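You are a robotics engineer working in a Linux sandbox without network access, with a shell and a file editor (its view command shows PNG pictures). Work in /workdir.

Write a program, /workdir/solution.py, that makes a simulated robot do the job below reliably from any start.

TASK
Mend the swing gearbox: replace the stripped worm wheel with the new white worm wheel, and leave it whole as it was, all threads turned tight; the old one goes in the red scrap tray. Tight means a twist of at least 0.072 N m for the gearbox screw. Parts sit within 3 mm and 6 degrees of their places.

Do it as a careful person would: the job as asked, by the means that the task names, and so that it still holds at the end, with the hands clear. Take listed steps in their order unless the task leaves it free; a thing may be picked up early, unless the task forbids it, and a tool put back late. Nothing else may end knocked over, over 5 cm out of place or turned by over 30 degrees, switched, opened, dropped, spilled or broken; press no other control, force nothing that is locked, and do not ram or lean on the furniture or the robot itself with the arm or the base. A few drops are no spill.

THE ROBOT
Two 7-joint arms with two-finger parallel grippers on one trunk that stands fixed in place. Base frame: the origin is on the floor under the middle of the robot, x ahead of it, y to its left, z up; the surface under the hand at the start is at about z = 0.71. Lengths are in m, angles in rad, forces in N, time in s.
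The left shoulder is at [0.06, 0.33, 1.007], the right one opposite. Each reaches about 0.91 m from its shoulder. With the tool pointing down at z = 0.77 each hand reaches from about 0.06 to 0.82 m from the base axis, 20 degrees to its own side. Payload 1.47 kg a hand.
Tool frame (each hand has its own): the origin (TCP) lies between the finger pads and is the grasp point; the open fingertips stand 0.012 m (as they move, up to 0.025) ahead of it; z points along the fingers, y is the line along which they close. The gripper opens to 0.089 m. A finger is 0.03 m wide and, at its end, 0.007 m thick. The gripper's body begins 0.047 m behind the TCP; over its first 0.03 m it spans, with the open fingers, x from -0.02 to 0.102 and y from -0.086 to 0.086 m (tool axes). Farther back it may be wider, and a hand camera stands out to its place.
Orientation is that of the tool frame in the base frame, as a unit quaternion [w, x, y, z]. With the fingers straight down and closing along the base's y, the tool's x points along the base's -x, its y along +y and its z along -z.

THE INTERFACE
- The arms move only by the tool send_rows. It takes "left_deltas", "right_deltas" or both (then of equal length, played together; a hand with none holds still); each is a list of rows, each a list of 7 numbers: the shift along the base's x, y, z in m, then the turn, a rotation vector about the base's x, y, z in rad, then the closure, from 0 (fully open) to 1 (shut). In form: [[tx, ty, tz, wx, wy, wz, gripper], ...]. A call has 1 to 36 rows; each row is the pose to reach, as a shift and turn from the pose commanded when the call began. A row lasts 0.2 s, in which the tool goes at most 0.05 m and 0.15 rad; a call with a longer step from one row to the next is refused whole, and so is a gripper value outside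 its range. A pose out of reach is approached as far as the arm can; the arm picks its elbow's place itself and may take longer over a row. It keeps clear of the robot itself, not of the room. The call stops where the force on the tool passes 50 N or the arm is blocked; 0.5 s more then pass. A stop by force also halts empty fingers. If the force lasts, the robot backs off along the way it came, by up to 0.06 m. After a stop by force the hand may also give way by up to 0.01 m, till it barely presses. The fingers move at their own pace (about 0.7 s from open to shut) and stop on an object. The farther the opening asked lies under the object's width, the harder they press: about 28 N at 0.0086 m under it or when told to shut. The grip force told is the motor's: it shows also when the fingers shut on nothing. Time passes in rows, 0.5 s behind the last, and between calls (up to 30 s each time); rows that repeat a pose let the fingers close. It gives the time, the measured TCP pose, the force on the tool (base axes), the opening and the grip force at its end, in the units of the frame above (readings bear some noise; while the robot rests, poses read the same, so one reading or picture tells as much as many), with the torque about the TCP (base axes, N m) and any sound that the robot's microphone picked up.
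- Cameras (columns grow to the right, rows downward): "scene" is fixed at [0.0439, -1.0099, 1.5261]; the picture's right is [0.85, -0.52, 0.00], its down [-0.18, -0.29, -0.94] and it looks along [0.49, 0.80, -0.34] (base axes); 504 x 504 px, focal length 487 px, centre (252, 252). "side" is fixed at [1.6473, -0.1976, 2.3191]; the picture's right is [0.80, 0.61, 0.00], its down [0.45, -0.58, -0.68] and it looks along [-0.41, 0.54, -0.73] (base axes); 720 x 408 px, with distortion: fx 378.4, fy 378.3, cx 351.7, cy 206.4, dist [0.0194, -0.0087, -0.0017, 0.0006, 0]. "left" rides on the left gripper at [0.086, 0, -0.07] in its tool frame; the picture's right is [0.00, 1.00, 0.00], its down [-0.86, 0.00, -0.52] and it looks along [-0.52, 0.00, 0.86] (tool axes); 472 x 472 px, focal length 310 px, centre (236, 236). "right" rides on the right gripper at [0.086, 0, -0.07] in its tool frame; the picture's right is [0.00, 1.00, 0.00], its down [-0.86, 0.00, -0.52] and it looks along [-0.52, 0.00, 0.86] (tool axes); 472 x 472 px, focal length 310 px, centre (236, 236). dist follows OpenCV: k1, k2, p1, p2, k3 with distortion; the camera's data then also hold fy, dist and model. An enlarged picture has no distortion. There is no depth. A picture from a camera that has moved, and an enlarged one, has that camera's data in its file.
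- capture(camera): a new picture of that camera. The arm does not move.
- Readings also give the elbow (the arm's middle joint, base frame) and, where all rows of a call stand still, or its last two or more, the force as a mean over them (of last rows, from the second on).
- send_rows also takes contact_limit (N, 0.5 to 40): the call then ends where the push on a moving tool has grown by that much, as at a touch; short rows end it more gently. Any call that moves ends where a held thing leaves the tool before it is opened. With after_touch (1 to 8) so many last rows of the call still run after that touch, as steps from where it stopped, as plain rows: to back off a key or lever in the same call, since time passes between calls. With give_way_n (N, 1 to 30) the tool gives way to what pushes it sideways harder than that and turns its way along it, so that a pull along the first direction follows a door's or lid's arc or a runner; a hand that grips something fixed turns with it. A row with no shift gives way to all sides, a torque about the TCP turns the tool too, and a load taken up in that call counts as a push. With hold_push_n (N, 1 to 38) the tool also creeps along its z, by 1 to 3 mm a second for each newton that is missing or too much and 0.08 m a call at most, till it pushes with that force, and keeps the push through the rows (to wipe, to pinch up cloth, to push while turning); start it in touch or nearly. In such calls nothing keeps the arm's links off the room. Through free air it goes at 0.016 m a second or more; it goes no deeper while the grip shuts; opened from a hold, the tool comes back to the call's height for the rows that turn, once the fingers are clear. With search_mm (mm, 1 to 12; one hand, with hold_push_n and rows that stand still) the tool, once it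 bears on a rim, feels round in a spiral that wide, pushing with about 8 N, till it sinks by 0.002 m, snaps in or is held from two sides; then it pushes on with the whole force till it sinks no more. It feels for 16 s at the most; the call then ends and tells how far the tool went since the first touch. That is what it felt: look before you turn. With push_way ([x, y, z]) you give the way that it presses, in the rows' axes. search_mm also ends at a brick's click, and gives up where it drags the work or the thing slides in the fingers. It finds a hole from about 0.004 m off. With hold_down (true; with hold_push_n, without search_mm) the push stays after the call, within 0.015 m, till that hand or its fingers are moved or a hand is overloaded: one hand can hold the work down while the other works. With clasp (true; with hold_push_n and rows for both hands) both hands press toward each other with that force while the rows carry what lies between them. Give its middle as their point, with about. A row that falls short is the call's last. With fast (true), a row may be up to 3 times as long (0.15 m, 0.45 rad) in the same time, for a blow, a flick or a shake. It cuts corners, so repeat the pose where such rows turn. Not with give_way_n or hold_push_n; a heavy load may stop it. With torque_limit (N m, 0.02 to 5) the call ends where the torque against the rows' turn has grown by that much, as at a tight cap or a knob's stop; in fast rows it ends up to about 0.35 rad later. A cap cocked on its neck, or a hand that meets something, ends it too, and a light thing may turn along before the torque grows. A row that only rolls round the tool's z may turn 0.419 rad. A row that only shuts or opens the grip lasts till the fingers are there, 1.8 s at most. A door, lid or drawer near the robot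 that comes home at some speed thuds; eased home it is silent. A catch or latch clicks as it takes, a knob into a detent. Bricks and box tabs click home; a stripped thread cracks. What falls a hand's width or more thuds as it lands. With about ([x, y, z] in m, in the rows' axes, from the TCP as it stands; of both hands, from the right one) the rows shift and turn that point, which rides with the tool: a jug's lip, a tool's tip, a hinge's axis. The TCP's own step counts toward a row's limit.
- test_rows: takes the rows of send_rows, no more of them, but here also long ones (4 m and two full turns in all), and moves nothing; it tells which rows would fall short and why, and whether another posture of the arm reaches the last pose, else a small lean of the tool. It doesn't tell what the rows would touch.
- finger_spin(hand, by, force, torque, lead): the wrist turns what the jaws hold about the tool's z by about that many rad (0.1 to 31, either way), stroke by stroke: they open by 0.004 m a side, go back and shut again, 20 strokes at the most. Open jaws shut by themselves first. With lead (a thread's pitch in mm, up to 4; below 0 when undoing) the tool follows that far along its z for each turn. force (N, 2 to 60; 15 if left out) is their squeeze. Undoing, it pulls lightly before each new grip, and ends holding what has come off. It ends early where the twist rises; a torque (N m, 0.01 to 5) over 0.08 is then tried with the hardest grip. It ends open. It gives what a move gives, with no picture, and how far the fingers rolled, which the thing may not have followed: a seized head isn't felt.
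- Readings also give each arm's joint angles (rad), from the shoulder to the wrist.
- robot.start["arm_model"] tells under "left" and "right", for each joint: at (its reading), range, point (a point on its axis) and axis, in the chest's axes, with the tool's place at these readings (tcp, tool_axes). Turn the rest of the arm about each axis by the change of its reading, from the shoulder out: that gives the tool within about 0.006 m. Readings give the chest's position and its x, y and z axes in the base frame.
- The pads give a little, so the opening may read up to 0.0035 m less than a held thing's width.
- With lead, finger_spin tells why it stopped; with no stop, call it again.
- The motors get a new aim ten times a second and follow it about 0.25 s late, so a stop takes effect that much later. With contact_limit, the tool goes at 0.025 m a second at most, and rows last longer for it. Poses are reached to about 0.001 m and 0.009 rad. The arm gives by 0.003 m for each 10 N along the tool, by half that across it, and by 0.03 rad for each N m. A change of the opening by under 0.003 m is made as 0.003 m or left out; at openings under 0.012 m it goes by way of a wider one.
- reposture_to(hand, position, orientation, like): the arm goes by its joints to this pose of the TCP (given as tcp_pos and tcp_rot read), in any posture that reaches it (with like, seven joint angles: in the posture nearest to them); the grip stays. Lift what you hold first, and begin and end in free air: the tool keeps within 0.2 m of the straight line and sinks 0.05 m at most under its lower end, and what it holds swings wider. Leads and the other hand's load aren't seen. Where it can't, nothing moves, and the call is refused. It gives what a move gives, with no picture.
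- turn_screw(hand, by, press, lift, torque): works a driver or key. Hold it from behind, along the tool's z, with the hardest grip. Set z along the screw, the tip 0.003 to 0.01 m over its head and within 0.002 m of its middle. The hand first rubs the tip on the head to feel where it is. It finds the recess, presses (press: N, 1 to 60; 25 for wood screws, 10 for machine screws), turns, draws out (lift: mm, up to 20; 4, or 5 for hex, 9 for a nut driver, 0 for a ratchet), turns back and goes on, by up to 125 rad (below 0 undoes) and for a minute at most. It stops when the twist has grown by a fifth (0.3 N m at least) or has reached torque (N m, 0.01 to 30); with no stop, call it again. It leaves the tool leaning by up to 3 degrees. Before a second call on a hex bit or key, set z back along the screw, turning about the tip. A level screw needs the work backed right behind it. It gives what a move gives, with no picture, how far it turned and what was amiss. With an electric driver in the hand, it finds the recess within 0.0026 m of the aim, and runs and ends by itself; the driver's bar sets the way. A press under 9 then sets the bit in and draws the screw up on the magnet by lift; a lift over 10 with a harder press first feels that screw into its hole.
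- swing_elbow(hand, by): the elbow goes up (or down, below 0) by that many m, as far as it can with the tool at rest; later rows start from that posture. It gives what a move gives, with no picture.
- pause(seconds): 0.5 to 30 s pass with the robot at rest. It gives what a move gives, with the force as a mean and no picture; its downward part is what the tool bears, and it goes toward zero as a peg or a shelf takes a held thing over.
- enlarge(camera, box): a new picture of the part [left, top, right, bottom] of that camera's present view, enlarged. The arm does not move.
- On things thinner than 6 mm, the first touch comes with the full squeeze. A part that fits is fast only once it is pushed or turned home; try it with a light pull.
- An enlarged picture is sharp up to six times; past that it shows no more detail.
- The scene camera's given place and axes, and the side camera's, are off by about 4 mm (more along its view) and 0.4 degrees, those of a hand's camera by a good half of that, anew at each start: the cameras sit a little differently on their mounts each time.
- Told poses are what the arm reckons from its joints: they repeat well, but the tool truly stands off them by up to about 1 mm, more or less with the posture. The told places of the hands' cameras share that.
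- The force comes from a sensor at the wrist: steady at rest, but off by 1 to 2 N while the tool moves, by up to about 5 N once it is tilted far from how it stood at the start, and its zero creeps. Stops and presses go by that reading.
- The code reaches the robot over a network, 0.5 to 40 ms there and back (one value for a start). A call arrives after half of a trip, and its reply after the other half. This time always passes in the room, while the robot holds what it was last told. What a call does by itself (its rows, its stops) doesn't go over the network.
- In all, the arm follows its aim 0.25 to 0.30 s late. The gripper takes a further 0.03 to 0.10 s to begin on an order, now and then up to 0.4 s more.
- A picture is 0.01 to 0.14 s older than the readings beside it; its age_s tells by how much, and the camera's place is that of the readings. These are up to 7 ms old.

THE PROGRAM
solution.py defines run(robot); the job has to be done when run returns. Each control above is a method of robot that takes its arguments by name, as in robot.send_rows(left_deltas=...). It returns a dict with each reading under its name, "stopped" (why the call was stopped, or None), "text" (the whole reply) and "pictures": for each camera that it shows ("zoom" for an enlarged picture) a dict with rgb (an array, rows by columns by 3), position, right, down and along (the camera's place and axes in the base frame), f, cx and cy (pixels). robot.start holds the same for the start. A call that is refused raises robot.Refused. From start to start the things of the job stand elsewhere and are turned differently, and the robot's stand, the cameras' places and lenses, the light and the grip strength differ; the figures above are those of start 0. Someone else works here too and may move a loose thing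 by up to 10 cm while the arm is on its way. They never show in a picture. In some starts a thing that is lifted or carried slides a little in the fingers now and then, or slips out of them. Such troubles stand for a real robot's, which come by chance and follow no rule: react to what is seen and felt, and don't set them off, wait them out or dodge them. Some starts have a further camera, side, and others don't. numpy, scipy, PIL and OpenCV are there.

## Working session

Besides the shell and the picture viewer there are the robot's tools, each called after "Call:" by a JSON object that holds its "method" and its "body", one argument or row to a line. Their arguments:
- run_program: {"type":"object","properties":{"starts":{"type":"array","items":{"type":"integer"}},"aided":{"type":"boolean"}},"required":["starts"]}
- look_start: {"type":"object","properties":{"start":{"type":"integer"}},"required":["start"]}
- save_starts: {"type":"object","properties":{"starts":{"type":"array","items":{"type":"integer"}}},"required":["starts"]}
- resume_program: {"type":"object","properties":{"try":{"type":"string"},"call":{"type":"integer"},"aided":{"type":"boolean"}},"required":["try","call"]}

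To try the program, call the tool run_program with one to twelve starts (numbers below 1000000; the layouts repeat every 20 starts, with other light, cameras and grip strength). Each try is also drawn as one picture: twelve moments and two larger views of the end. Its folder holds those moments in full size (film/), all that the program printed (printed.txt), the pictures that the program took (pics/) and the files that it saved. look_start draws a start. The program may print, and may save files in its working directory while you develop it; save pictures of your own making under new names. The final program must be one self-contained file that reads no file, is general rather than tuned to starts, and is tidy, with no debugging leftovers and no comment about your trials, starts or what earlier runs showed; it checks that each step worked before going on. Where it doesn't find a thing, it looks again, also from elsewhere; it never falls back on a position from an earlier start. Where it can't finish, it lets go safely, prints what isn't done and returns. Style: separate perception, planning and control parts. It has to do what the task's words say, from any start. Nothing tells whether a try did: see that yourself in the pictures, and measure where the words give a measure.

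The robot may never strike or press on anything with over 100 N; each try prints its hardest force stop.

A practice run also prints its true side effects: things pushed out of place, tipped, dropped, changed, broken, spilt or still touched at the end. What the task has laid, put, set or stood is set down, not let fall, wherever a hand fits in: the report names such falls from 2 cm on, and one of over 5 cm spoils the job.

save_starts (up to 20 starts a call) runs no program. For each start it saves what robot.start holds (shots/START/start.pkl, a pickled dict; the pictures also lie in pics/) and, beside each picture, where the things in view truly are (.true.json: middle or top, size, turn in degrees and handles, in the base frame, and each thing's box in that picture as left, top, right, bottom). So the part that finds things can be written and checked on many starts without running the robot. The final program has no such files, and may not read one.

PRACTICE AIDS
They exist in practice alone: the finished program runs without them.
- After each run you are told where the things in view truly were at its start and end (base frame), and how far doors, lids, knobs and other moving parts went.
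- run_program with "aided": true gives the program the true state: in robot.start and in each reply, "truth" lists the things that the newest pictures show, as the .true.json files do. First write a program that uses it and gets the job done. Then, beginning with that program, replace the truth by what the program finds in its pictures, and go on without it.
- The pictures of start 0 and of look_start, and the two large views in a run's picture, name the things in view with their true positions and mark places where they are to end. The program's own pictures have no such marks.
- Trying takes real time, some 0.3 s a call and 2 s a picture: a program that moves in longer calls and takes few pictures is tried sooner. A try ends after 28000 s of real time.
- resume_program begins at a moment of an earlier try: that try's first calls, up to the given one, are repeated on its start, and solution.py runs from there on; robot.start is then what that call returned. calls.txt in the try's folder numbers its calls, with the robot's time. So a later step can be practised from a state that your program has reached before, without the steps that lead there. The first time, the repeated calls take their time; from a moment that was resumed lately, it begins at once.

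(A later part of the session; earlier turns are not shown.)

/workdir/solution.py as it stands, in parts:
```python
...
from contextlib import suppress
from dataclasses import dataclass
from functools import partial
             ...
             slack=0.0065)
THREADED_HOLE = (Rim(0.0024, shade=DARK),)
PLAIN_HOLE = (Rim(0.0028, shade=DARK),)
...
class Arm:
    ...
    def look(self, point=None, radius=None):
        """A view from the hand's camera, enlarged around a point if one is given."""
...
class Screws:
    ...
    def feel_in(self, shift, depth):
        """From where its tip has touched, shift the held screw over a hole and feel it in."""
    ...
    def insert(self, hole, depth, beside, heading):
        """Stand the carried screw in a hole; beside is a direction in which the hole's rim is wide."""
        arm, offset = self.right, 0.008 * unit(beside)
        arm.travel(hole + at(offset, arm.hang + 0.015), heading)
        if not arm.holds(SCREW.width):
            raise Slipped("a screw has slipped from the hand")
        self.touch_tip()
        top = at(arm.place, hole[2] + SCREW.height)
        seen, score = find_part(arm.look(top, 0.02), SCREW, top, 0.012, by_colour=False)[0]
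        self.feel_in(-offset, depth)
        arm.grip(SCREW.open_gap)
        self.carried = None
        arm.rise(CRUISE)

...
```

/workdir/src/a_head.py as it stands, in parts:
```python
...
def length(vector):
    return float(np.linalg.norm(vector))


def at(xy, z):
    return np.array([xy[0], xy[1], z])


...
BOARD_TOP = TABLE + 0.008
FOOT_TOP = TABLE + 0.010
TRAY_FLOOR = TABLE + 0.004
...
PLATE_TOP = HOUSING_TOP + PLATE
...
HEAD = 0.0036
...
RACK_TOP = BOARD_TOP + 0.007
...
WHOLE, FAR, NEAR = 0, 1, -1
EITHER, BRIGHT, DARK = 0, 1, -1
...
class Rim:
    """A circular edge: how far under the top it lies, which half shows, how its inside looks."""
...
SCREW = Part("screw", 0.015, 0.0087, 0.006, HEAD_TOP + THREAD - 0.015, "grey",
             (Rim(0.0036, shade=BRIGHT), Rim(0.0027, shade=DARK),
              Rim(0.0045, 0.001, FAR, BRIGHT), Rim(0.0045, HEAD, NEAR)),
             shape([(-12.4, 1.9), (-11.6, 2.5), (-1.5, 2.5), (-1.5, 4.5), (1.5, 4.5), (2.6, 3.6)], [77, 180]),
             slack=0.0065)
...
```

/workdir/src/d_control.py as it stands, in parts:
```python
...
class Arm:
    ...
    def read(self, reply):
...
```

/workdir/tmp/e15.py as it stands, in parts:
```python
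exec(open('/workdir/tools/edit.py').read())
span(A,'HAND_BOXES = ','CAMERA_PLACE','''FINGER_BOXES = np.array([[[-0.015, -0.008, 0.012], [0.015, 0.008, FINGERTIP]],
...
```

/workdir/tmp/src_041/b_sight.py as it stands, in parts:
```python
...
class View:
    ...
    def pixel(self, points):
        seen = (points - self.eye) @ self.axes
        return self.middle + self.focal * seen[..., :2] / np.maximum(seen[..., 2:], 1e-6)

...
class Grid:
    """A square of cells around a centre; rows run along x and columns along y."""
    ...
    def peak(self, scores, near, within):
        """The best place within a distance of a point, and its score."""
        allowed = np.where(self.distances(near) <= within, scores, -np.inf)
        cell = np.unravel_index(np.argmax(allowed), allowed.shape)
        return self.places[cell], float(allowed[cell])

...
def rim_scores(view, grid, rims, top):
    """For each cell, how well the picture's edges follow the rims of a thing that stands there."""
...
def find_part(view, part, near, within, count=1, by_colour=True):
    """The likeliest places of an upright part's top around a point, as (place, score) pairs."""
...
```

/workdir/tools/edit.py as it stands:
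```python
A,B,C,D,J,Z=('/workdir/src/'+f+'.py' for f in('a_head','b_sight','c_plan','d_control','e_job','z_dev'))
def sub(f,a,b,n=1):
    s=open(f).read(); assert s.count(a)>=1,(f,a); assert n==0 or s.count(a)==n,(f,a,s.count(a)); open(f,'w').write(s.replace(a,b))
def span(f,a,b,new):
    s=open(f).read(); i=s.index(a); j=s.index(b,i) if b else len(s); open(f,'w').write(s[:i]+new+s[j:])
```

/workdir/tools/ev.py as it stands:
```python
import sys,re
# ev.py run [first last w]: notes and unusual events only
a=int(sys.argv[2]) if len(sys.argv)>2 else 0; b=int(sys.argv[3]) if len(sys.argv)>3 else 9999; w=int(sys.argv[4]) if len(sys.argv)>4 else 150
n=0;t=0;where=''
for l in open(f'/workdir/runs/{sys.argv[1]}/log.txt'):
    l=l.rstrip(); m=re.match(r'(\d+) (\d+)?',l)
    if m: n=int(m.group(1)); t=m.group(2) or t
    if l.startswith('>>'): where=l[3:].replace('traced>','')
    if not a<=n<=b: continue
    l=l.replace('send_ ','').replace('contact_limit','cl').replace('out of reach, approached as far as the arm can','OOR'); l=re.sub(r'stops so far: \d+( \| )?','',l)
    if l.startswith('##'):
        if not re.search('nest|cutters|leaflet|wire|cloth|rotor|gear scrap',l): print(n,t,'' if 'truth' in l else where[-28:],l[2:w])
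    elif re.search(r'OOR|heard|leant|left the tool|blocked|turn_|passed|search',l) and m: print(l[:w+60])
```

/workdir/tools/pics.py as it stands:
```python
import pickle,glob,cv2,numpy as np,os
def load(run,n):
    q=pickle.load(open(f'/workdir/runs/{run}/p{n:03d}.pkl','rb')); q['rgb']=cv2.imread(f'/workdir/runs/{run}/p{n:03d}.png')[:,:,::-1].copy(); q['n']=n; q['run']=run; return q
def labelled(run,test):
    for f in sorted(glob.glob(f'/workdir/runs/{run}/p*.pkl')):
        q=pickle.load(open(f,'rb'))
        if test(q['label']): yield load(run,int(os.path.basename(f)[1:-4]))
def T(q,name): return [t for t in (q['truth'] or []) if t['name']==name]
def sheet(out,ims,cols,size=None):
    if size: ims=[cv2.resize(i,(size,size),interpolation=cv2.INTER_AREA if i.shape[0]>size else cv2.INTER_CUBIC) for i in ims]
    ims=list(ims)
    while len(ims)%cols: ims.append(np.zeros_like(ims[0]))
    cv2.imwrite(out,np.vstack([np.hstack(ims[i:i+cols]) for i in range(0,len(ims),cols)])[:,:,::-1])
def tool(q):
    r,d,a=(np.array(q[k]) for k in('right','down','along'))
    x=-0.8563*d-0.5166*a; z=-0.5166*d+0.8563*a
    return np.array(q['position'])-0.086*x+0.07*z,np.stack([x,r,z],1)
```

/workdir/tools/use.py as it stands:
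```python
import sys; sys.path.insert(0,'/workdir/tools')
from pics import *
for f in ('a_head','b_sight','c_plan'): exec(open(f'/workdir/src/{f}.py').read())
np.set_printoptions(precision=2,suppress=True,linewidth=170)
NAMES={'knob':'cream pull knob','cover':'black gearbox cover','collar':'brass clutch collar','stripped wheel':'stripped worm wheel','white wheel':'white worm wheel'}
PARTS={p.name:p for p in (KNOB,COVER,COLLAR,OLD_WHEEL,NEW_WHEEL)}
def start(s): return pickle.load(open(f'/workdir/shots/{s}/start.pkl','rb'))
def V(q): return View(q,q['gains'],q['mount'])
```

```bash
cd /workdir && sed -i 's/FOOT_TOP = TABLE + 0.010/FOOT_TOP = TABLE + 0.014/' src/a_head.py && cat > tmp/inhand.py <<'E'
exec(open('tools/use.py').read())
import glob
ims=[]
for d in sorted(glob.glob('runs/042_*')):
    run=d.split('/')[1]; row=[]
    for q in labelled(run,lambda l:l.endswith('>insert')):
        v=V(q); z=(PLATE_TOP if 'put_in' in q['label'] else RACK_TOP)+SCREW.height
        top=at(q['tcp'],z)
        p,s=find_part(v,SCREW,top,0.012,by_colour=False)[0]
        t=min(T(q,'gearbox screw'),key=lambda t:length(np.array(t['centre'])-top+[0,0,.0075]),default=None)
        row.append(f"{(1000*((p-top)@q['axes'])[:2]).round(1)} {s:.2f} h{1000*(q['tcp'][2]-z+SCREW.height):.1f}")
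        im=q['rgb'].copy(); im=np.uint8(255*(im/255)**0.6); cv2.circle(im,tuple(np.int32(v.pixel(p))),3,(0,255,0),-1); ims.append(im)
    print(run[-3:],' | '.join(row))
sheet('tmp/g.png',ims[::2],6,250)
E
python3 tmp/inhand.py; python3 tools/ev.py 042_start203 30 75 170 | head -40
```

```text
174 [-5.6  0.8] 0.40 h34.2 | [-6.3  0.6] 0.39 h35.1 | [-11.    0.8] 0.42 h34.4 | [1.  0.2] 0.72 h33.1 | [8.  0.1] 0.50 h33.4 | [0.  0.3] 0.96 h33.7
200 [-5.  -0.8] 0.42 h33.9 | [-11.7   0. ] 0.45 h33.7 | [-0.5 -0.2] 0.50 h34.3 | [ 0.6 -0.6] 0.75 h33.2 | [ 8.8 -0. ] 0.45 h33.4 | [ 0.3 -0.8] 0.96 h33.4
201 [-4.7 -0.5] 0.36 h34.2 | [-11.9  -0.4] 0.45 h33.9 | [-10.1   0.3] 0.42 h34.4 | [ 0.9 -0.1] 0.83 h33.1 | [10.3 -0.1] 0.40 h34.1 | [ 0.5 -0.8] 0.93 h33.0
202 [-5.2  0.9] 0.39 h34.2 | [-11.9   0.8] 0.46 h33.8 | [ 0.7 -0. ] 0.39 h34.0 | [0.6 0.4] 0.80 h33.7 | [8.7 0.8] 0.44 h33.6 | [0.8 0.5] 1.05 h33.6
203 [-4.9  0. ] 0.40 h35.2 | [-11.9   0.7] 0.39 h34.0 | [-11.    0.1] 0.43 h34.6 | [0.1 0.4] 1.02 h33.4 | [10.   1.3] 0.49 h33.5 | [-0.2  0.4] 1.17 h33.7
205 [-4.  -0.2] 0.41 h33.8 | [-4.1 -0. ] 0.43 h33.9 | [0.7 0.1] 0.37 h34.1 | [1.2 0.3] 0.66 h32.4 | [8.5 1.3] 0.58 h32.9 | [1.3 0.6] 0.82 h33.4
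206 [-5.4 -0.8] 0.41 h34.4 | [-0.2  0. ] 0.42 h34.4 | [-0.4 -0.4] 0.54 h34.3 | [0.3 0.2] 0.64 h33.1 | [11.1 -0.3] 0.57 h33.9 | [ 0.2 -0.3] 0.91 h33.0
208 [-5.2 -0.2] 0.44 h33.7 | [-4.5 -0.6] 0.40 h34.2 | [-4.9 -0.4] 0.45 h35.1 | [ 0.6 -0.3] 0.88 h33.0 | [10.3 -0.6] 0.75 h33.3 | [ 1.1 -0.3] 1.17 h33.3
33 49 >inspect>sight_gearbox>sight  find_pattern [ 0.4645 -0.1477] 1.6916 sc [1.23 1.22 1.15] off [0.1 0.1 0.1]
33 49 >inspect>sight_gearbox>sight  STEP 1 after call 33
36 54 up>locate>hover[white wheel]  find_part [(([ 0.6165, -0.3113, 0.754 ]), 1.7169876098632812)]
38 56 up>locate>hover[white wheel]  find_part [(([ 0.6157, -0.3113, 0.754 ]), 1.7148412466049194)]
38 56 up>locate>hover[white wheel]  crossing [ 0.6167 -0.3114 0.753 ]
40 57 up>locate>hover[white wheel]  find_part [(([ 0.6168, -0.3114, 0.753 ]), 1.7650947570800781)]
44 64 grasp>grip>stay[white wheel]  TROUBLE the fingers did not find the white wheel
45 64   truth white worm wheel [0.616, -0.26, 0.736] 159.0 0
45 64   truth screws [0.43, -0.122, 0.773] 0 [0.437, -0.181, 0.773] 0
58 81 _fallen>examine[white wheel]  find_lying Lying(middle=([ 0.607 , -0.2988, 0.7299]), tilt=(0.5759586531581288), direction=(4.299901315897501), score=0.3414226770401001)
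60 84 h_fallen>search[white wheel]  find_oddments [([ 0.6188, -0.2584, 0.724 ]), ([ 0.7298, -0.2944, 0.724 ]), ([ 0.7828, -0.1824, 0.724 ]), ([ 0.8088, -0.3084, 0.724 ]), ([ 0.7298, -0.2434, 0.724 ]), ([
61 84 earch>recognise[white wheel]  find_lying Lying(middle=([ 0.6167, -0.2591, 0.7275]), tilt=(0.0), direction=(0.07407407407407406), score=1.5878548622131348)
62 84 earch>recognise[white wheel]  find_lying Lying(middle=([ 0.7298, -0.286 , 0.7219]), tilt=(0.5759586531581288), direction=(3.5276955410256963), score=0.6610109806060791)
63 84 earch>recognise[white wheel]  find_lying Lying(middle=([ 0.7934, -0.3077, 0.7252]), tilt=(1.8849555921538759), direction=(3.067518579515719), score=0.5978646874427795)
64 84 earch>recognise[white wheel]  find_lying Lying(middle=([ 0.7298, -0.249 , 0.7219]), tilt=(0.5759586531581288), direction=(2.655030915028531), score=0.4755392372608185)
65 84 earch>recognise[white wheel]  find_lying Lying(middle=([ 0.9067, -0.3213, 0.7219]), tilt=(0.5759586531581288), direction=(0.0), score=0.6941229104995728)
66 84 earch>recognise[white wheel]  find_lying Lying(middle=([ 0.7693, -0.3057, 0.7219]), tilt=(0.5759586531581288), direction=(0.0), score=0.7858051061630249)
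67 84 earch>recognise[white wheel]  find_lying Lying(middle=([ 0.6631, -0.1504, 0.7219]), tilt=(0.5759586531581288), direction=(1.7082922149572926), score=0.3898487687110901)
68 84 earch>recognise[white wheel]  find_lying Lying(middle=([ 0.6571, -0.1165, 0.7219]), tilt=(0.5759586531581288), direction=(4.400360167022861), score=0.36956992745399475)
72 93 cognise>examine[white wheel]  find_lying Lying(middle=([ 0.6153, -0.2598, 0.7275]), tilt=(0.0), direction=(0.0), score=1.5563770532608032)
74 96 up>locate>hover[white wheel]  find_part [(([ 0.6159, -0.26 , 0.754 ]), 1.7639580965042114)]
```

View /workdir/tmp/g.png

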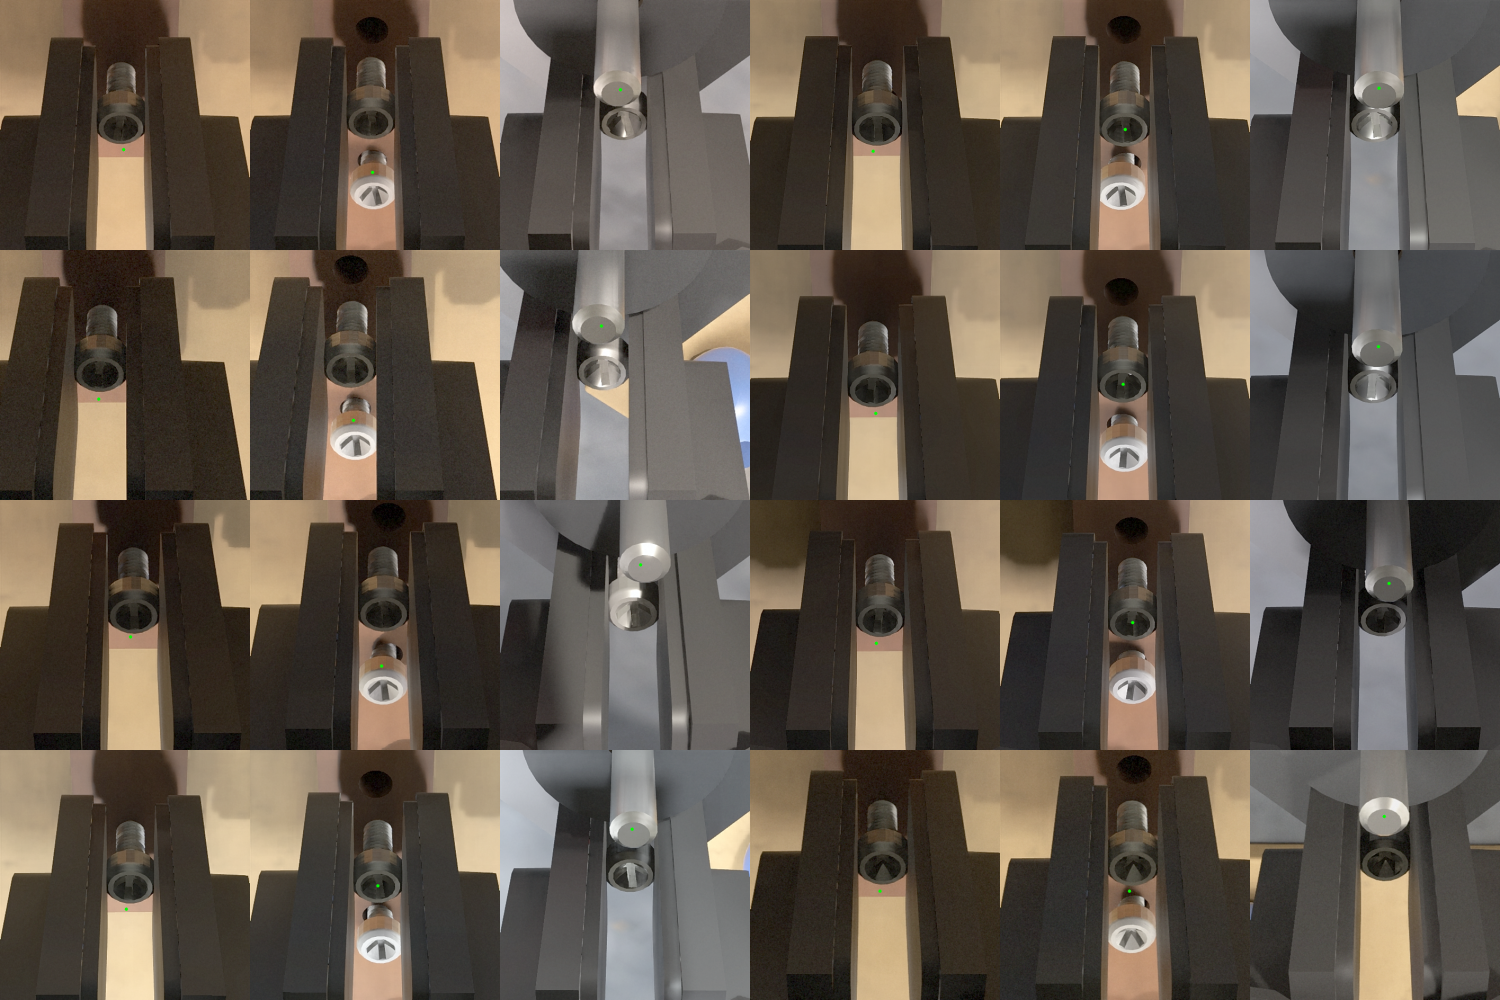

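```bash
cd /workdir && cat > tmp/inhand2.py <<'E'
exec(open('tools/use.py').read())
import glob
Q=[q for d in sorted(glob.glob('runs/042_*')) for q in labelled(d.split('/')[1],lambda l:l.endswith('>insert'))]
models={'A':(Rim(0.0036),Rim(0.0027),Rim(0.0045,0.001,FAR),Rim(0.0045,HEAD,NEAR),Rim(0.0025,0.0143,NEAR)),
 'B':(Rim(0.0045,0.001,FAR,DARK),Rim(0.0027,shade=DARK),Rim(0.0045,HEAD,NEAR),Rim(0.0025,0.0143,NEAR)),
 'C':(Rim(0.0045,0.001,FAR),Rim(0.0028),Rim(0.0045,0.0045,NEAR),Rim(0.0025,0.0143,NEAR)),
 'D':(Rim(0.0045,0.001,FAR),Rim(0.0028)),}
for name,rims in models.items():
  for gamma in (1,0.4):
    out=[];mar=[]
    for q in Q:
        v=V(q); v.image=v.image**gamma; z=(PLATE_TOP if 'put_in' in q['label'] else RACK_TOP)+SCREW.height
        top=at(q['tcp'],z)
        g=Grid(top,0.02,0.00018); sc=rim_scores(v,g,rims,z)
        off=(g.places-top[:2])@q['axes'][:2,:2]
        sc=np.where(np.abs(off[...,1])<0.0015,sc,0)
        p,s=g.peak(sc,top[:2],0.012)
        x=((p-top[:2])@q['axes'][:2,:2])[0]
        good=np.max(np.where(np.abs(off[...,0]-0.0004)<0.0012,sc,0)); bad=np.max(np.where((np.abs(off[...,0]-0.0004)>0.002)&(np.abs(off[...,0])<0.012),sc,0))
        out.append(1000*x); mar.append((good,bad))
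    out=np.array(out); mar=np.array(mar)
    print(name,gamma,'ok',np.sum(np.abs(out-0.4)<1.3),len(out),'x',out[np.abs(out)<2].mean().round(2),out[np.abs(out)<2].std().round(2),'good min/med',mar[:,0].min().round(2),np.median(mar[:,0]).round(2),'bad max',mar[:,1].max().round(2),'ratio min',(mar[:,0]/mar[:,1]).min().round(2))
E
python3 tmp/inhand2.py
```

```text
A 1 ok 47 48 x 0.28 0.61 good min/med 0.41 1.0 bad max 0.59 ratio min 1.07
A 0.4 ok 47 48 x 0.25 0.59 good min/med 0.42 0.99 bad max 0.61 ratio min 1.01
B 1 ok 40 48 x 0.15 0.61 good min/med 0.23 0.69 bad max 0.58 ratio min 0.57
B 0.4 ok 41 48 x 0.12 0.62 good min/med 0.24 0.72 bad max 0.59 ratio min 0.56
C 1 ok 41 48 x 0.17 0.68 good min/med 0.4 1.06 bad max 0.73 ratio min 0.73
C 0.4 ok 41 48 x 0.16 0.69 good min/med 0.4 1.12 bad max 0.76 ratio min 0.67
D 1 ok 47 48 x 0.33 0.62 good min/med 0.62 1.17 bad max 0.7 ratio min 1.28
D 0.4 ok 47 48 x 0.32 0.62 good min/med 0.65 1.17 bad max 0.74 ratio min 1.26
```

```bash
cd /workdir && cat > tmp/inhand3.py <<'E'
exec(open('tools/use.py').read())
import glob,dataclasses
Q=[q for d in sorted(glob.glob('runs/042_*')) for q in labelled(d.split('/')[1],lambda l:l.endswith('>insert'))]
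H=dataclasses.replace(SCREW,rims=(Rim(0.0045,0.001,FAR),Rim(0.0028)))
o=[]
for q in Q:
    z=(PLATE_TOP if 'put_in' in q['label'] else RACK_TOP)+SCREW.height; top=at(q['tcp'],z)
    p,s=find_part(V(q),H,top,0.012,by_colour=False)[0]
    o.append([*(1000*((p-top)@q['axes'])[:2]),s])
o=np.array(o); print(o[:,0].reshape(8,6)); print(o[:,2].reshape(8,6)); print(np.abs(o[:,1]).max())
E
python3 tmp/inhand3.py; for s in 174 200 201 202 203 205 206 208; do grep -c "feel_down>touch" runs/042_start$s/log.txt; done
```

```text
[[-0.54 -1.08  0.54  1.16  0.68 -0.12]
 [-0.18 -0.01 -0.55  1.4   1.64  0.26]
 [ 0.54 -0.18  0.72  0.89  0.89  0.51]
 [-0.18 -0.36  0.36  0.64 -0.05  0.65]
 [-0.54 -0.18  0.36  0.08  0.12 -0.17]
 [ 1.1   0.74  0.37  1.32  0.82  1.35]
 [-0.54 -0.54 -0.54  0.52  1.24  0.25]
 [-0.18  0.36  0.    0.56  0.55  1.1 ]]
[[1.31 1.34 1.36 1.   0.72 1.05]
 [1.34 1.39 1.2  0.89 0.65 1.02]
 [1.2  1.16 1.18 0.96 0.69 1.02]
 [1.34 1.27 1.23 0.97 0.67 1.07]
 [1.19 1.32 1.28 1.03 0.8  1.23]
 [1.29 1.33 1.13 0.89 1.21 0.96]
 [1.24 1.31 1.24 0.81 1.01 1.05]
 [1.25 1.29 1.18 0.99 1.11 1.25]]
1.1727947157621976
19
11
10
15
10
17
28
10
```

```bash
cd /workdir && cat > tmp/e16.py <<'E'
exec(open('/workdir/tools/edit.py').read())
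sub(A,"from dataclasses import dataclass","from dataclasses import dataclass, replace")
sub(A,"THREADED_HOLE = ","HELD_SCREW = replace(SCREW, rims=(Rim(0.0045, 0.001, FAR), Rim(0.0028)))\nTHREADED_HOLE = ")
sub(J,"""        seen, score = find_part(arm.look(top, 0.02), SCREW, top, 0.012, by_colour=False)[0]
        self.feel_in(-offset, depth)
""","""        seen, score = find_part(arm.look(top, 0.02), HELD_SCREW, top, 0.012, by_colour=False)[0]
        if score > 0.6 and length(seen - top) > 0.002:
            offset = offset + (seen - top)[:2]
        self.feel_in(-offset, depth)
""")
E
python3 tmp/e16.py && cat build.sh && ./build.sh final && awk 'length>120' solution.py | wc -l && tail -5 solution.py
```

```text
#!/bin/sh
cd /workdir/src
if [ "$1" = final ]; then cat a_head.py b_sight.py c_plan.py d_control.py e_job.py > ../solution.py
else cat a_head.py b_sight.py c_plan.py d_control.py e_job.py z_dev.py > ../solution.py; fi
python -c "import ast;exec(open('../solution.py').read())" && python ../tools/undef.py; wc -l ../solution.py
undefined [] unused []
2233 ../solution.py
2


def run(robot):
    job = Job(robot)
    job.run(job.steps())
```

Call:
{"method": "run_program", "body": {
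  "starts": [1000,1001,1002,1003,1004,1005,1006,1007,1008,1009,1010,1011]
}}

```text
start 1000: the program ran to its end; ended at 1385 s after 629 calls; force stops 0; side effects: none; picture: runs/043_start1000/film.png
truly, at the start (base frame, m): pedestal fan motor middle [0.497, -0.101, 0.766], turned -88.0 degrees; white worm wheel middle [0.536, -0.286, 0.736], turned 135.0 degrees; black gearbox cover middle [0.498, -0.151, 0.788], turned -88.0 degrees; gearbox screw middle [0.466, -0.122, 0.773], turned -88.0 degrees; gearbox screw middle [0.468, -0.182, 0.773], turned -88.0 degrees; gearbox screw middle [0.53, -0.18, 0.773], turned -88.0 degrees; cream pull knob middle [0.498, -0.151, 0.823], turned -88.0 degrees; gear scrap top [0.509, 0.087, 0.714], turned -80.0 degrees; red scrap tray middle [0.509, 0.087, 0.722], turned -80.0 degrees; blue screwdriver middle [0.467, -0.34, 0.733], turned -90.0 degrees; gear board middle [0.515, -0.34, 0.721], turned -90.0 degrees; gearbox leaflet middle [0.706, -0.098, 0.844], turned -90.0 degrees; copper wire middle [0.63, 0.333, 0.718]
truly, at the end (base frame, m): pedestal fan motor middle [0.497, -0.101, 0.766], turned -88.0 degrees; white worm wheel middle [0.498, -0.152, 0.772], turned 80.0 degrees; black gearbox cover middle [0.498, -0.152, 0.788], turned -89.0 degrees; gearbox screw middle [0.466, -0.122, 0.773], turned -142.0 degrees; gearbox screw middle [0.468, -0.182, 0.773], turned -58.0 degrees; gearbox screw middle [0.53, -0.181, 0.773], turned -142.0 degrees; cream pull knob middle [0.498, -0.151, 0.823], turned -88.0 degrees; stripped worm wheel middle [0.512, 0.085, 0.732], turned -78.0 degrees; gear scrap top [0.509, 0.087, 0.714], turned -80.0 degrees; blue screwdriver middle [0.468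, -0.34, 0.733], turned -90.0 degrees; gear board middle [0.515, -0.34, 0.721], turned -90.0 degrees; wire spool middle [0.35, 0.794, 0.785], turned -90.0 degrees; copper wire middle [0.63, 0.333, 0.718]
truly, parts that move: red side cutters handle turns from 0 (shut) to 38 (open) degrees: -0 at the start, -0 to -0 on the way, -0 at the end
The gearbox is mended.

start 1001: the program ran to its end; ended at 1435 s after 677 calls; force stops 0; side effects: none; picture: runs/043_start1001/film.png
truly, at the start (base frame, m): pedestal fan motor middle [0.665, 0.045, 0.766], turned -90.0 degrees; white worm wheel middle [0.717, -0.14, 0.736], turned 73.0 degrees; black gearbox cover middle [0.665, -0.005, 0.788], turned -90.0 degrees; gearbox screw middle [0.634, 0.025, 0.773], turned -90.0 degrees; gearbox screw middle [0.634, -0.035, 0.773], turned -90.0 degrees; cream pull knob middle [0.665, -0.005, 0.823], turned -90.0 degrees; gear scrap top [0.676, 0.24, 0.714], turned -76.0 degrees; red scrap tray middle [0.676, 0.24, 0.722], turned -76.0 degrees; blue screwdriver middle [0.612, -0.187, 0.733], turned -88.0 degrees; gearbox leaflet middle [0.856, 0.052, 0.844], turned -90.0 degrees
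truly, at the end (base frame, m): pedestal fan motor middle [0.665, 0.044, 0.766], turned -90.0 degrees; white worm wheel middle [0.665, -0.006, 0.772], turned 7.0 degrees; black gearbox cover middle [0.665, -0.006, 0.788], turned -89.0 degrees; gearbox screw middle [0.634, 0.024, 0.773], turned -172.0 degrees; gearbox screw middle [0.634, -0.036, 0.773], turned -59.0 degrees; gearbox screw middle [0.696, -0.035, 0.773], turned -149.0 degrees; cream pull knob middle [0.665, -0.006, 0.823], turned -90.0 degrees; stripped worm wheel middle [0.679, 0.238, 0.732], turned -64.0 degrees; gear scrap top [0.676, 0.24, 0.714], turned -76.0 degrees
truly, parts that move: red side cutters handle turns from 0 (shut) to 38 (open) degrees: -0 at the start, -0 to -0 on the way, -0 at the end
The gearbox is mended.

start 1002: the program ran to its end; ended at 1401 s after 648 calls; force stops 0; side effects: none; picture: runs/043_start1002/film.png
truly, at the start (base frame, m): pedestal fan motor middle [0.529, 0.009, 0.766], turned -91.0 degrees; white worm wheel middle [0.673, -0.203, 0.736], turned -73.0 degrees; black gearbox cover middle [0.528, -0.041, 0.788], turned -91.0 degrees; gearbox screw middle [0.498, -0.011, 0.773], turned -91.0 degrees; gearbox screw middle [0.497, -0.071, 0.773], turned -91.0 degrees; gearbox screw middle [0.559, -0.072, 0.773], turned -91.0 degrees; cream pull knob middle [0.528, -0.041, 0.823], turned -91.0 degrees; gear scrap top [0.621, 0.181, 0.714], turned -91.0 degrees; blue screwdriver middle [0.567, -0.24, 0.733], turned -90.0 degrees; red scrap tray middle [0.621, 0.181, 0.722], turned -91.0 degrees; gear board middle [0.615, -0.24, 0.721], turned -90.0 degrees
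truly, at the end (base frame, m): pedestal fan motor middle [0.529, 0.007, 0.766], turned -91.0 degrees; white worm wheel middle [0.528, -0.043, 0.772], turned -136.0 degrees; black gearbox cover middle [0.528, -0.044, 0.788], turned -90.0 degrees; gearbox screw middle [0.497, -0.013, 0.773], turned -152.0 degrees; gearbox screw middle [0.496, -0.073, 0.773], turned -67.0 degrees; gearbox screw middle [0.558, -0.074, 0.773], turned -156.0 degrees; cream pull knob middle [0.528, -0.043, 0.823], turned -91.0 degrees; stripped worm wheel middle [0.622, 0.18, 0.732], turned -67.0 degrees; gear scrap top [0.621, 0.181, 0.714], turned -91.0 degrees; blue screwdriver middle [0.567, -0.241, 0.733], turned -90.0 degrees; gear board middle [0.615, -0.24, 0.721], turned -90.0 degrees
truly, parts that move: red side cutters handle turns from 0 (shut) to 38 (open) degrees: -0 at the start, -0 to -0 on the way, -0 at the end
Trouble: the white wheel has slid in the fingers.
The gearbox is mended.

start 1003: the program ran to its end; ended at 1370 s after 633 calls; force stops 0; side effects: none; picture: runs/043_start1003/film.png
truly, at the start (base frame, m): pedestal fan motor middle [0.458, -0.098, 0.766], turned -83.0 degrees; white worm wheel middle [0.616, -0.311, 0.736], turned 158.0 degrees; black gearbox cover middle [0.464, -0.148, 0.788], turned -83.0 degrees; gearbox screw middle [0.437, -0.181, 0.773], turned -83.0 degrees; gearbox screw middle [0.499, -0.174, 0.773], turned -83.0 degrees; cream pull knob middle [0.464, -0.148, 0.823], turned -83.0 degrees; gear scrap top [0.612, 0.05, 0.714], turned -91.0 degrees; blue screwdriver middle [0.564, -0.341, 0.733], turned -90.0 degrees; gear board middle [0.612, -0.341, 0.721], turned -90.0 degrees; red scrap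 tray middle [0.612, 0.05, 0.722], turned -91.0 degrees
truly, at the end (base frame, m): pedestal fan motor middle [0.457, -0.098, 0.766], turned -84.0 degrees; white worm wheel middle [0.462, -0.148, 0.772], turned 112.0 degrees; black gearbox cover middle [0.462, -0.148, 0.788], turned -85.0 degrees; gearbox screw middle [0.428, -0.121, 0.773], turned -142.0 degrees; gearbox screw middle [0.434, -0.181, 0.773], turned -50.0 degrees; gearbox screw middle [0.495, -0.175, 0.773], turned -133.0 degrees; cream pull knob middle [0.462, -0.148, 0.823], turned -82.0 degrees; stripped worm wheel middle [0.612, 0.05, 0.732], turned -70.0 degrees; gear scrap top [0.612, 0.05, 0.714], turned -91.0 degrees; blue screwdriver middle [0.565, -0.34, 0.733], turned -91.0 degrees; gear board middle [0.612, -0.341, 0.721], turned -90.0 degrees; wire spool middle [0.45, 0.794, 0.785], turned -90.0 degrees
The gearbox is mended.

start 1004: the program ran to its end; ended at 1343 s after 623 calls; force stops 0; side effects: none; picture: runs/043_start1004/film.png
truly, at the start (base frame, m): pedestal fan motor middle [0.469, -0.052, 0.766], turned -97.0 degrees; white worm wheel middle [0.53, -0.282, 0.736], turned -29.0 degrees; black gearbox cover middle [0.464, -0.101, 0.788], turned -97.0 degrees; gearbox screw middle [0.436, -0.068, 0.773], turned -97.0 degrees; gearbox screw middle [0.429, -0.128, 0.773], turned -97.0 degrees; gearbox screw middle [0.491, -0.135, 0.773], turned -97.0 degrees; cream pull knob middle [0.464, -0.101, 0.823], turned -97.0 degrees; gear scrap top [0.523, 0.143, 0.714], turned -90.0 degrees; blue screwdriver middle [0.467, -0.29, 0.733], turned -90.0 degrees; gear board middle [0.515, -0.29, 0.721], turned -90.0 degrees; red scrap tray middle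 [0.523, 0.143, 0.722], turned -90.0 degrees; gearbox leaflet middle [0.706, -0.048, 0.844], turned -90.0 degrees; copper wire middle [0.63, 0.383, 0.718]
truly, at the end (base frame, m): pedestal fan motor middle [0.468, -0.053, 0.766], turned -97.0 degrees; white worm wheel middle [0.462, -0.103, 0.772], turned -92.0 degrees; black gearbox cover middle [0.462, -0.103, 0.788], turned -97.0 degrees; gearbox screw middle [0.435, -0.069, 0.773], turned 179.0 degrees; gearbox screw middle [0.428, -0.129, 0.773], turned -93.0 degrees; gearbox screw middle [0.489, -0.136, 0.773], turned -177.0 degrees; cream pull knob middle [0.462, -0.103, 0.823], turned -96.0 degrees; stripped worm wheel middle [0.523, 0.141, 0.732], turned -80.0 degrees; gear scrap top [0.523, 0.143, 0.714], turned -90.0 degrees; blue screwdriver middle [0.467, -0.29, 0.733], turned -91.0 degrees; gear board middle [0.514, -0.29, 0.721], turned -90.0 degrees; copper wire middle [0.63, 0.383, 0.718]; wire spool middle [0.35, 0.844, 0.785], turned -90.0 degrees
truly, parts that move: red side cutters handle turns from 0 (shut) to 38 (open) degrees: -0 at the start, -0 to -0 on the way, -0 at the end
The gearbox is mended.

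start 1005: the program ran to its end; ended at 1390 s after 655 calls; force stops 0; side effects: none; picture: runs/043_start1005/film.png
truly, at the start (base frame, m): pedestal fan motor middle [0.538, 0.051, 0.766], turned -95.0 degrees; white worm wheel middle [0.61, -0.142, 0.736], turned -1.0 degrees; black gearbox cover middle [0.534, 0.001, 0.788], turned -95.0 degrees; gearbox screw middle [0.506, 0.033, 0.773], turned -95.0 degrees; gearbox screw middle [0.5, -0.026, 0.773], turned -95.0 degrees; gearbox screw middle [0.562, -0.032, 0.773], turned -95.0 degrees; cream pull knob middle [0.534, 0.001, 0.823], turned -95.0 degrees; gear scrap top [0.624, 0.239, 0.714], turned -79.0 degrees; blue screwdriver middle [0.561, -0.203, 0.733], turned -92.0 degrees; gear board middle [0.609, -0.205, 0.721], turned -92.0 degrees; red scrap tray middle [0.624, 0.239, 0.722], turned -79.0 degrees
truly, at the end (base frame, m): pedestal fan motor middle [0.537, 0.049, 0.766], turned -95.0 degrees; white worm wheel middle [0.533, -0.001, 0.772], turned -77.0 degrees; black gearbox cover middle [0.532, -0.001, 0.788], turned -95.0 degrees; gearbox screw middle [0.504, 0.032, 0.773], turned 170.0 degrees; gearbox screw middle [0.499, -0.028, 0.773], turned -91.0 degrees; gearbox screw middle [0.561, -0.033, 0.773], turned -178.0 degrees; cream pull knob middle [0.532, 0.0, 0.823], turned -95.0 degrees; stripped worm wheel middle [0.615, 0.238, 0.726], turned 66.0 degrees; gear scrap top [0.624, 0.239, 0.714], turned -79.0 degrees; blue screwdriver middle [0.562, -0.203, 0.733], turned -92.0 degrees
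Trouble: what the right hand held has slipped from it.
The gearbox is mended.

start 1006: the program ran to its end; ended at 1394 s after 651 calls; force stops 0; side effects: none; picture: runs/043_start1006/film.png
truly, at the start (base frame, m): pedestal fan motor middle [0.503, -0.058, 0.766], turned -91.0 degrees; white worm wheel middle [0.524, -0.291, 0.736], turned 8.0 degrees; black gearbox cover middle [0.502, -0.108, 0.788], turned -91.0 degrees; gearbox screw middle [0.472, -0.077, 0.773], turned -91.0 degrees; gearbox screw middle [0.47, -0.137, 0.773], turned -91.0 degrees; gearbox screw middle [0.532, -0.138, 0.773], turned -91.0 degrees; cream pull knob middle [0.502, -0.108, 0.823], turned -91.0 degrees; gear scrap top [0.525, 0.121, 0.714], turned -87.0 degrees; blue screwdriver middle [0.467, -0.29, 0.733], turned -90.0 degrees; gear board middle [0.515, -0.29, 0.721], turned -90.0 degrees; red scrap tray middle [0.525, 0.121, 0.722], turned -87.0 degrees; gearbox leaflet middle [0.706, -0.048, 0.844], turned -90.0 degrees
truly, at the end (base frame, m): pedestal fan motor middle [0.502, -0.059, 0.766], turned -91.0 degrees; white worm wheel middle [0.501, -0.109, 0.772], turned -47.0 degrees; black gearbox cover middle [0.501, -0.11, 0.788], turned -91.0 degrees; gearbox screw middle [0.471, -0.079, 0.773], turned -167.0 degrees; gearbox screw middle [0.47, -0.139, 0.773], turned -59.0 degrees; gearbox screw middle [0.532, -0.14, 0.773], turned -166.0 degrees; cream pull knob middle [0.501, -0.109, 0.823], turned -91.0 degrees; stripped worm wheel middle [0.516, 0.122, 0.727], turned -49.0 degrees; gear scrap top [0.525, 0.121, 0.714], turned -87.0 degrees; blue screwdriver middle [0.468, -0.291, 0.733], turned -90.0 degrees; gear board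 middle [0.515, -0.29, 0.721], turned -90.0 degrees; copper wire middle [0.63, 0.383, 0.718]; wire spool middle [0.35, 0.844, 0.785], turned -90.0 degrees
truly, parts that move: red side cutters handle turns from 0 (shut) to 38 (open) degrees: -0 at the start, -0 to -0 on the way, -0 at the end
Trouble: what the right hand held has slipped from it.
The gearbox is mended.

start 1007: the program ran to its end; ended at 1402 s after 661 calls; force stops 0; side effects: none; picture: runs/043_start1007/film.png
truly, at the start (base frame, m): pedestal fan motor middle [0.499, 0.0, 0.766], turned -88.0 degrees; white worm wheel middle [0.616, -0.232, 0.736], turned -180.0 degrees; black gearbox cover middle [0.501, -0.05, 0.788], turned -88.0 degrees; gearbox screw middle [0.469, -0.022, 0.773], turned -88.0 degrees; gearbox screw middle [0.471, -0.082, 0.773], turned -88.0 degrees; gearbox screw middle [0.533, -0.079, 0.773], turned -88.0 degrees; cream pull knob middle [0.501, -0.05, 0.823], turned -88.0 degrees; gear scrap top [0.611, 0.193, 0.714], turned -81.0 degrees; blue screwdriver middle [0.567, -0.24, 0.733], turned -90.0 degrees; gear board middle [0.615, -0.24, 0.721], turned -90.0 degrees; red scrap tray middle [0.611, 0.193, 0.722], turned -81.0 degrees
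truly, at the end (base frame, m): pedestal fan motor middle [0.499, -0.001, 0.766], turned -88.0 degrees; white worm wheel middle [0.501, -0.051, 0.772], turned 122.0 degrees; black gearbox cover middle [0.5, -0.051, 0.788], turned -89.0 degrees; gearbox screw middle [0.468, -0.022, 0.773], turned -174.0 degrees; gearbox screw middle [0.471, -0.082, 0.773], turned -61.0 degrees; gearbox screw middle [0.532, -0.08, 0.773], turned -152.0 degrees; cream pull knob middle [0.5, -0.051, 0.823], turned -87.0 degrees; stripped worm wheel middle [0.614, 0.192, 0.732], turned -62.0 degrees; gear scrap top [0.611, 0.193, 0.714], turned -81.0 degrees; blue screwdriver middle [0.567, -0.24, 0.733], turned -91.0 degrees; gear board middle [0.614, -0.24, 0.721], turned -90.0 degrees
truly, parts that move: red side cutters handle turns from 0 (shut) to 38 (open) degrees: -0 at the start, -0 to -0 on the way, -0 at the end
The gearbox is mended.

start 1008: the program ran to its end; ended at 741 s after 428 calls; force stops 1, the hardest at 50 N; side effects: none; picture: runs/043_start1008/film.png
truly, at the start (base frame, m): pedestal fan motor middle [0.462, -0.046, 0.766], turned -42.0 degrees; white worm wheel middle [0.529, -0.261, 0.736], turned 18.0 degrees; black gearbox cover middle [0.499, -0.08, 0.788], turned -42.0 degrees; gearbox screw middle [0.456, -0.083, 0.773], turned -42.0 degrees; gearbox screw middle [0.501, -0.123, 0.773], turned -42.0 degrees; gearbox screw middle [0.542, -0.077, 0.773], turned -42.0 degrees; cream pull knob middle [0.499, -0.08, 0.823], turned -42.0 degrees; gear scrap top [0.515, 0.133, 0.714], turned -90.0 degrees; blue screwdriver middle [0.464, -0.298, 0.733], turned -89.0 degrees; red scrap tray middle [0.515, 0.133, 0.722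], turned -90.0 degrees; gear board middle [0.512, -0.296, 0.721], turned -89.0 degrees; gearbox leaflet middle [0.706, -0.048, 0.844], turned -90.0 degrees
truly, at the end (base frame, m): pedestal fan motor middle [0.462, -0.047, 0.766], turned -42.0 degrees; white worm wheel middle [0.305, 0.067, 0.728], turned 16.0 degrees; black gearbox cover middle [0.499, -0.08, 0.788], turned -42.0 degrees; gearbox screw middle [0.557, -0.314, 0.725], turned -129.0 degrees; gearbox screw middle [0.608, -0.222, 0.713], turned 90.0 degrees; gearbox screw middle [0.542, -0.077, 0.773], turned -42.0 degrees; cream pull knob middle [0.392, 0.128, 0.723], turned -42.0 degrees; gear scrap top [0.515, 0.133, 0.714], turned -90.0 degrees; blue screwdriver middle [0.464, -0.298, 0.733], turned -89.0 degrees; gear board middle [0.512, -0.296, 0.721], turned -89.0 degrees; copper wire middle [0.63, 0.383, 0.718]; wire spool middle [0.35, 0.844, 0.785], turned -90.0 degrees
truly, parts that move: red side cutters handle turns from 0 (shut) to 38 (open) degrees: -0 at the start, -0 to -0 on the way, -0 at the end; orange side cutters handle turns from 0 (shut) to 38 (open) degrees: 0 at the start, 0 to 0 on the way, 0 at the end
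Trouble: a screw's tip is not to be felt.
Trouble: the screw is not to be seen.
Trouble: the fingers do not get at the fallen screw.
Trouble: the fingers do not get at the fallen screw.
Trouble: the fingers do not get at the fallen screw.
Trouble: the fingers do not get at the fallen screw.
Not done: take out screw 2; take out screw 3; lift off the cover; take out the collar; take out the stripped wheel and put it in the tray; put in the new wheel; put in the collar; put on the cover; put in screw 1; put in screw 2; put in screw 3; run down screw 1; run down screw 2; run down screw 3; turn the screws tight; press on the knob; see that the screwdriver is back in its cradle.

start 1009: the program ran to its end; ended at 1372 s after 637 calls; force stops 0; side effects: none; picture: runs/043_start1009/film.png
truly, at the start (base frame, m): pedestal fan motor middle [0.475, -0.043, 0.766], turned -94.0 degrees; white worm wheel middle [0.569, -0.257, 0.736], turned -99.0 degrees; black gearbox cover middle [0.472, -0.093, 0.788], turned -94.0 degrees; gearbox screw middle [0.443, -0.061, 0.773], turned -94.0 degrees; gearbox screw middle [0.439, -0.121, 0.773], turned -94.0 degrees; gearbox screw middle [0.501, -0.125, 0.773], turned -94.0 degrees; cream pull knob middle [0.472, -0.093, 0.823], turned -94.0 degrees; gear scrap top [0.568, 0.138, 0.714], turned -89.0 degrees; red scrap tray middle [0.568, 0.138, 0.722], turned -89.0 degrees; blue screwdriver middle [0.517, -0.29, 0.733], turned -90.0 degrees; gear board middle [0.565, -0.29, 0.721], turned -90.0 degrees; gearbox leaflet middle [0.756, -0.048, 0.844], turned -90.0 degrees; copper wire middle [0.68, 0.383, 0.718]
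truly, at the end (base frame, m): pedestal fan motor middle [0.475, -0.044, 0.766], turned -94.0 degrees; white worm wheel middle [0.472, -0.093, 0.772], turned -162.0 degrees; black gearbox cover middle [0.472, -0.094, 0.788], turned -93.0 degrees; gearbox screw middle [0.443, -0.061, 0.773], turned -175.0 degrees; gearbox screw middle [0.438, -0.121, 0.773], turned -87.0 degrees; gearbox screw middle [0.5, -0.125, 0.773], turned -158.0 degrees; cream pull knob middle [0.471, -0.093, 0.823], turned -93.0 degrees; stripped worm wheel middle [0.568, 0.136, 0.732], turned -76.0 degrees; gear scrap top [0.568, 0.138, 0.714], turned -89.0 degrees; blue screwdriver middle [0.517, -0.291, 0.733], turned -91.0 degrees; gear board middle [0.564, -0.29, 0.721], turned -90.0 degrees
The gearbox is mended.

start 1010: the program ran to its end; ended at 1385 s after 642 calls; force stops 0; side effects: none; picture: runs/043_start1010/film.png
truly, at the start (base frame, m): pedestal fan motor middle [0.474, -0.006, 0.766], turned -92.0 degrees; white worm wheel middle [0.52, -0.265, 0.736], turned 132.0 degrees; black gearbox cover middle [0.472, -0.056, 0.788], turned -92.0 degrees; gearbox screw middle [0.442, -0.025, 0.773], turned -92.0 degrees; gearbox screw middle [0.44, -0.085, 0.773], turned -92.0 degrees; gearbox screw middle [0.502, -0.087, 0.773], turned -92.0 degrees; cream pull knob middle [0.472, -0.056, 0.823], turned -92.0 degrees; gear scrap top [0.518, 0.199, 0.714], turned -90.0 degrees; blue screwdriver middle [0.467, -0.24, 0.733], turned -90.0 degrees; gear board middle [0.515, -0.24, 0.721], turned -90.0 degrees; gearbox leaflet middle [0.706, 0.002, 0.844], turned -90.0 degrees; red scrap tray middle [0.518, 0.199, 0.722], turned -90.0 degrees
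truly, at the end (base frame, m): pedestal fan motor middle [0.473, -0.008, 0.766], turned -92.0 degrees; white worm wheel middle [0.472, -0.058, 0.772], turned 73.0 degrees; black gearbox cover middle [0.472, -0.059, 0.788], turned -91.0 degrees; gearbox screw middle [0.442, -0.027, 0.773], turned -170.0 degrees; gearbox screw middle [0.44, -0.087, 0.773], turned -80.0 degrees; gearbox screw middle [0.502, -0.089, 0.773], turned -157.0 degrees; cream pull knob middle [0.472, -0.058, 0.823], turned -91.0 degrees; stripped worm wheel middle [0.517, 0.201, 0.732], turned -68.0 degrees; gear scrap top [0.518, 0.199, 0.714], turned -90.0 degrees; blue screwdriver middle [0.467, -0.241, 0.733], turned -90.0 degrees; gear board middle [0.515, -0.24, 0.721], turned -90.0 degrees; copper wire middle [0.63, 0.433, 0.718]; red scrap tray middle [0.518, 0.199, 0.722], turned -90.0 degrees
truly, parts that move: red side cutters handle turns from 0 (shut) to 38 (open) degrees: -0 at the start, -0 to -0 on the way, -0 at the end
The gearbox is mended.

start 1011: the program ran to its end; ended at 1392 s after 647 calls; force stops 0; side effects: none; picture: runs/043_start1011/film.png
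truly, at the start (base frame, m): pedestal fan motor middle [0.432, -0.104, 0.766], turned -136.0 degrees; white worm wheel middle [0.582, -0.362, 0.737], turned -90.0 degrees; black gearbox cover middle [0.396, -0.138, 0.788], turned -136.0 degrees; gearbox screw middle [0.396, -0.095, 0.773], turned -136.0 degrees; gearbox screw middle [0.353, -0.137, 0.773], turned -136.0 degrees; gearbox screw middle [0.396, -0.182, 0.773], turned -136.0 degrees; cream pull knob middle [0.396, -0.138, 0.823], turned -136.0 degrees; gear scrap top [0.514, 0.107, 0.714], turned -83.0 degrees; red scrap tray middle [0.514, 0.107, 0.722], turned -83.0 degrees; blue screwdriver middle [0.467, -0.34, 0.733], turned -90.0 degrees; gearbox leaflet middle [0.706, -0.098, 0.844], turned -90.0 degrees; gear board middle [0.515, -0.34, 0.721], turned -90.0 degrees; copper wire middle [0.63, 0.333, 0.718]
truly, at the end (base frame, m): pedestal fan motor middle [0.432, -0.105, 0.766], turned -136.0 degrees; white worm wheel middle [0.397, -0.14, 0.772], turned 93.0 degrees; black gearbox cover middle [0.396, -0.14, 0.788], turned -137.0 degrees; gearbox screw middle [0.396, -0.097, 0.773], turned -74.0 degrees; gearbox screw middle [0.353, -0.139, 0.773], turned -155.0 degrees; gearbox screw middle [0.396, -0.183, 0.773], turned -118.0 degrees; cream pull knob middle [0.396, -0.14, 0.823], turned -135.0 degrees; stripped worm wheel middle [0.516, 0.108, 0.732], turned -122.0 degrees; gear scrap top [0.514, 0.107, 0.714], turned -83.0 degrees; blue screwdriver middle [0.468, -0.339, 0.733], turned -90.0 degrees; gear board middle [0.515, -0.34, 0.721], turned -90.0 degrees; wire spool middle [0.35, 0.794, 0.785], turned -90.0 degrees; copper wire middle [0.63, 0.333, 0.718]
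truly, parts that move: red side cutters handle turns from 0 (shut) to 38 (open) degrees: -0 at the start, -0 to -0 on the way, -0 at the end
The gearbox is mended.
```

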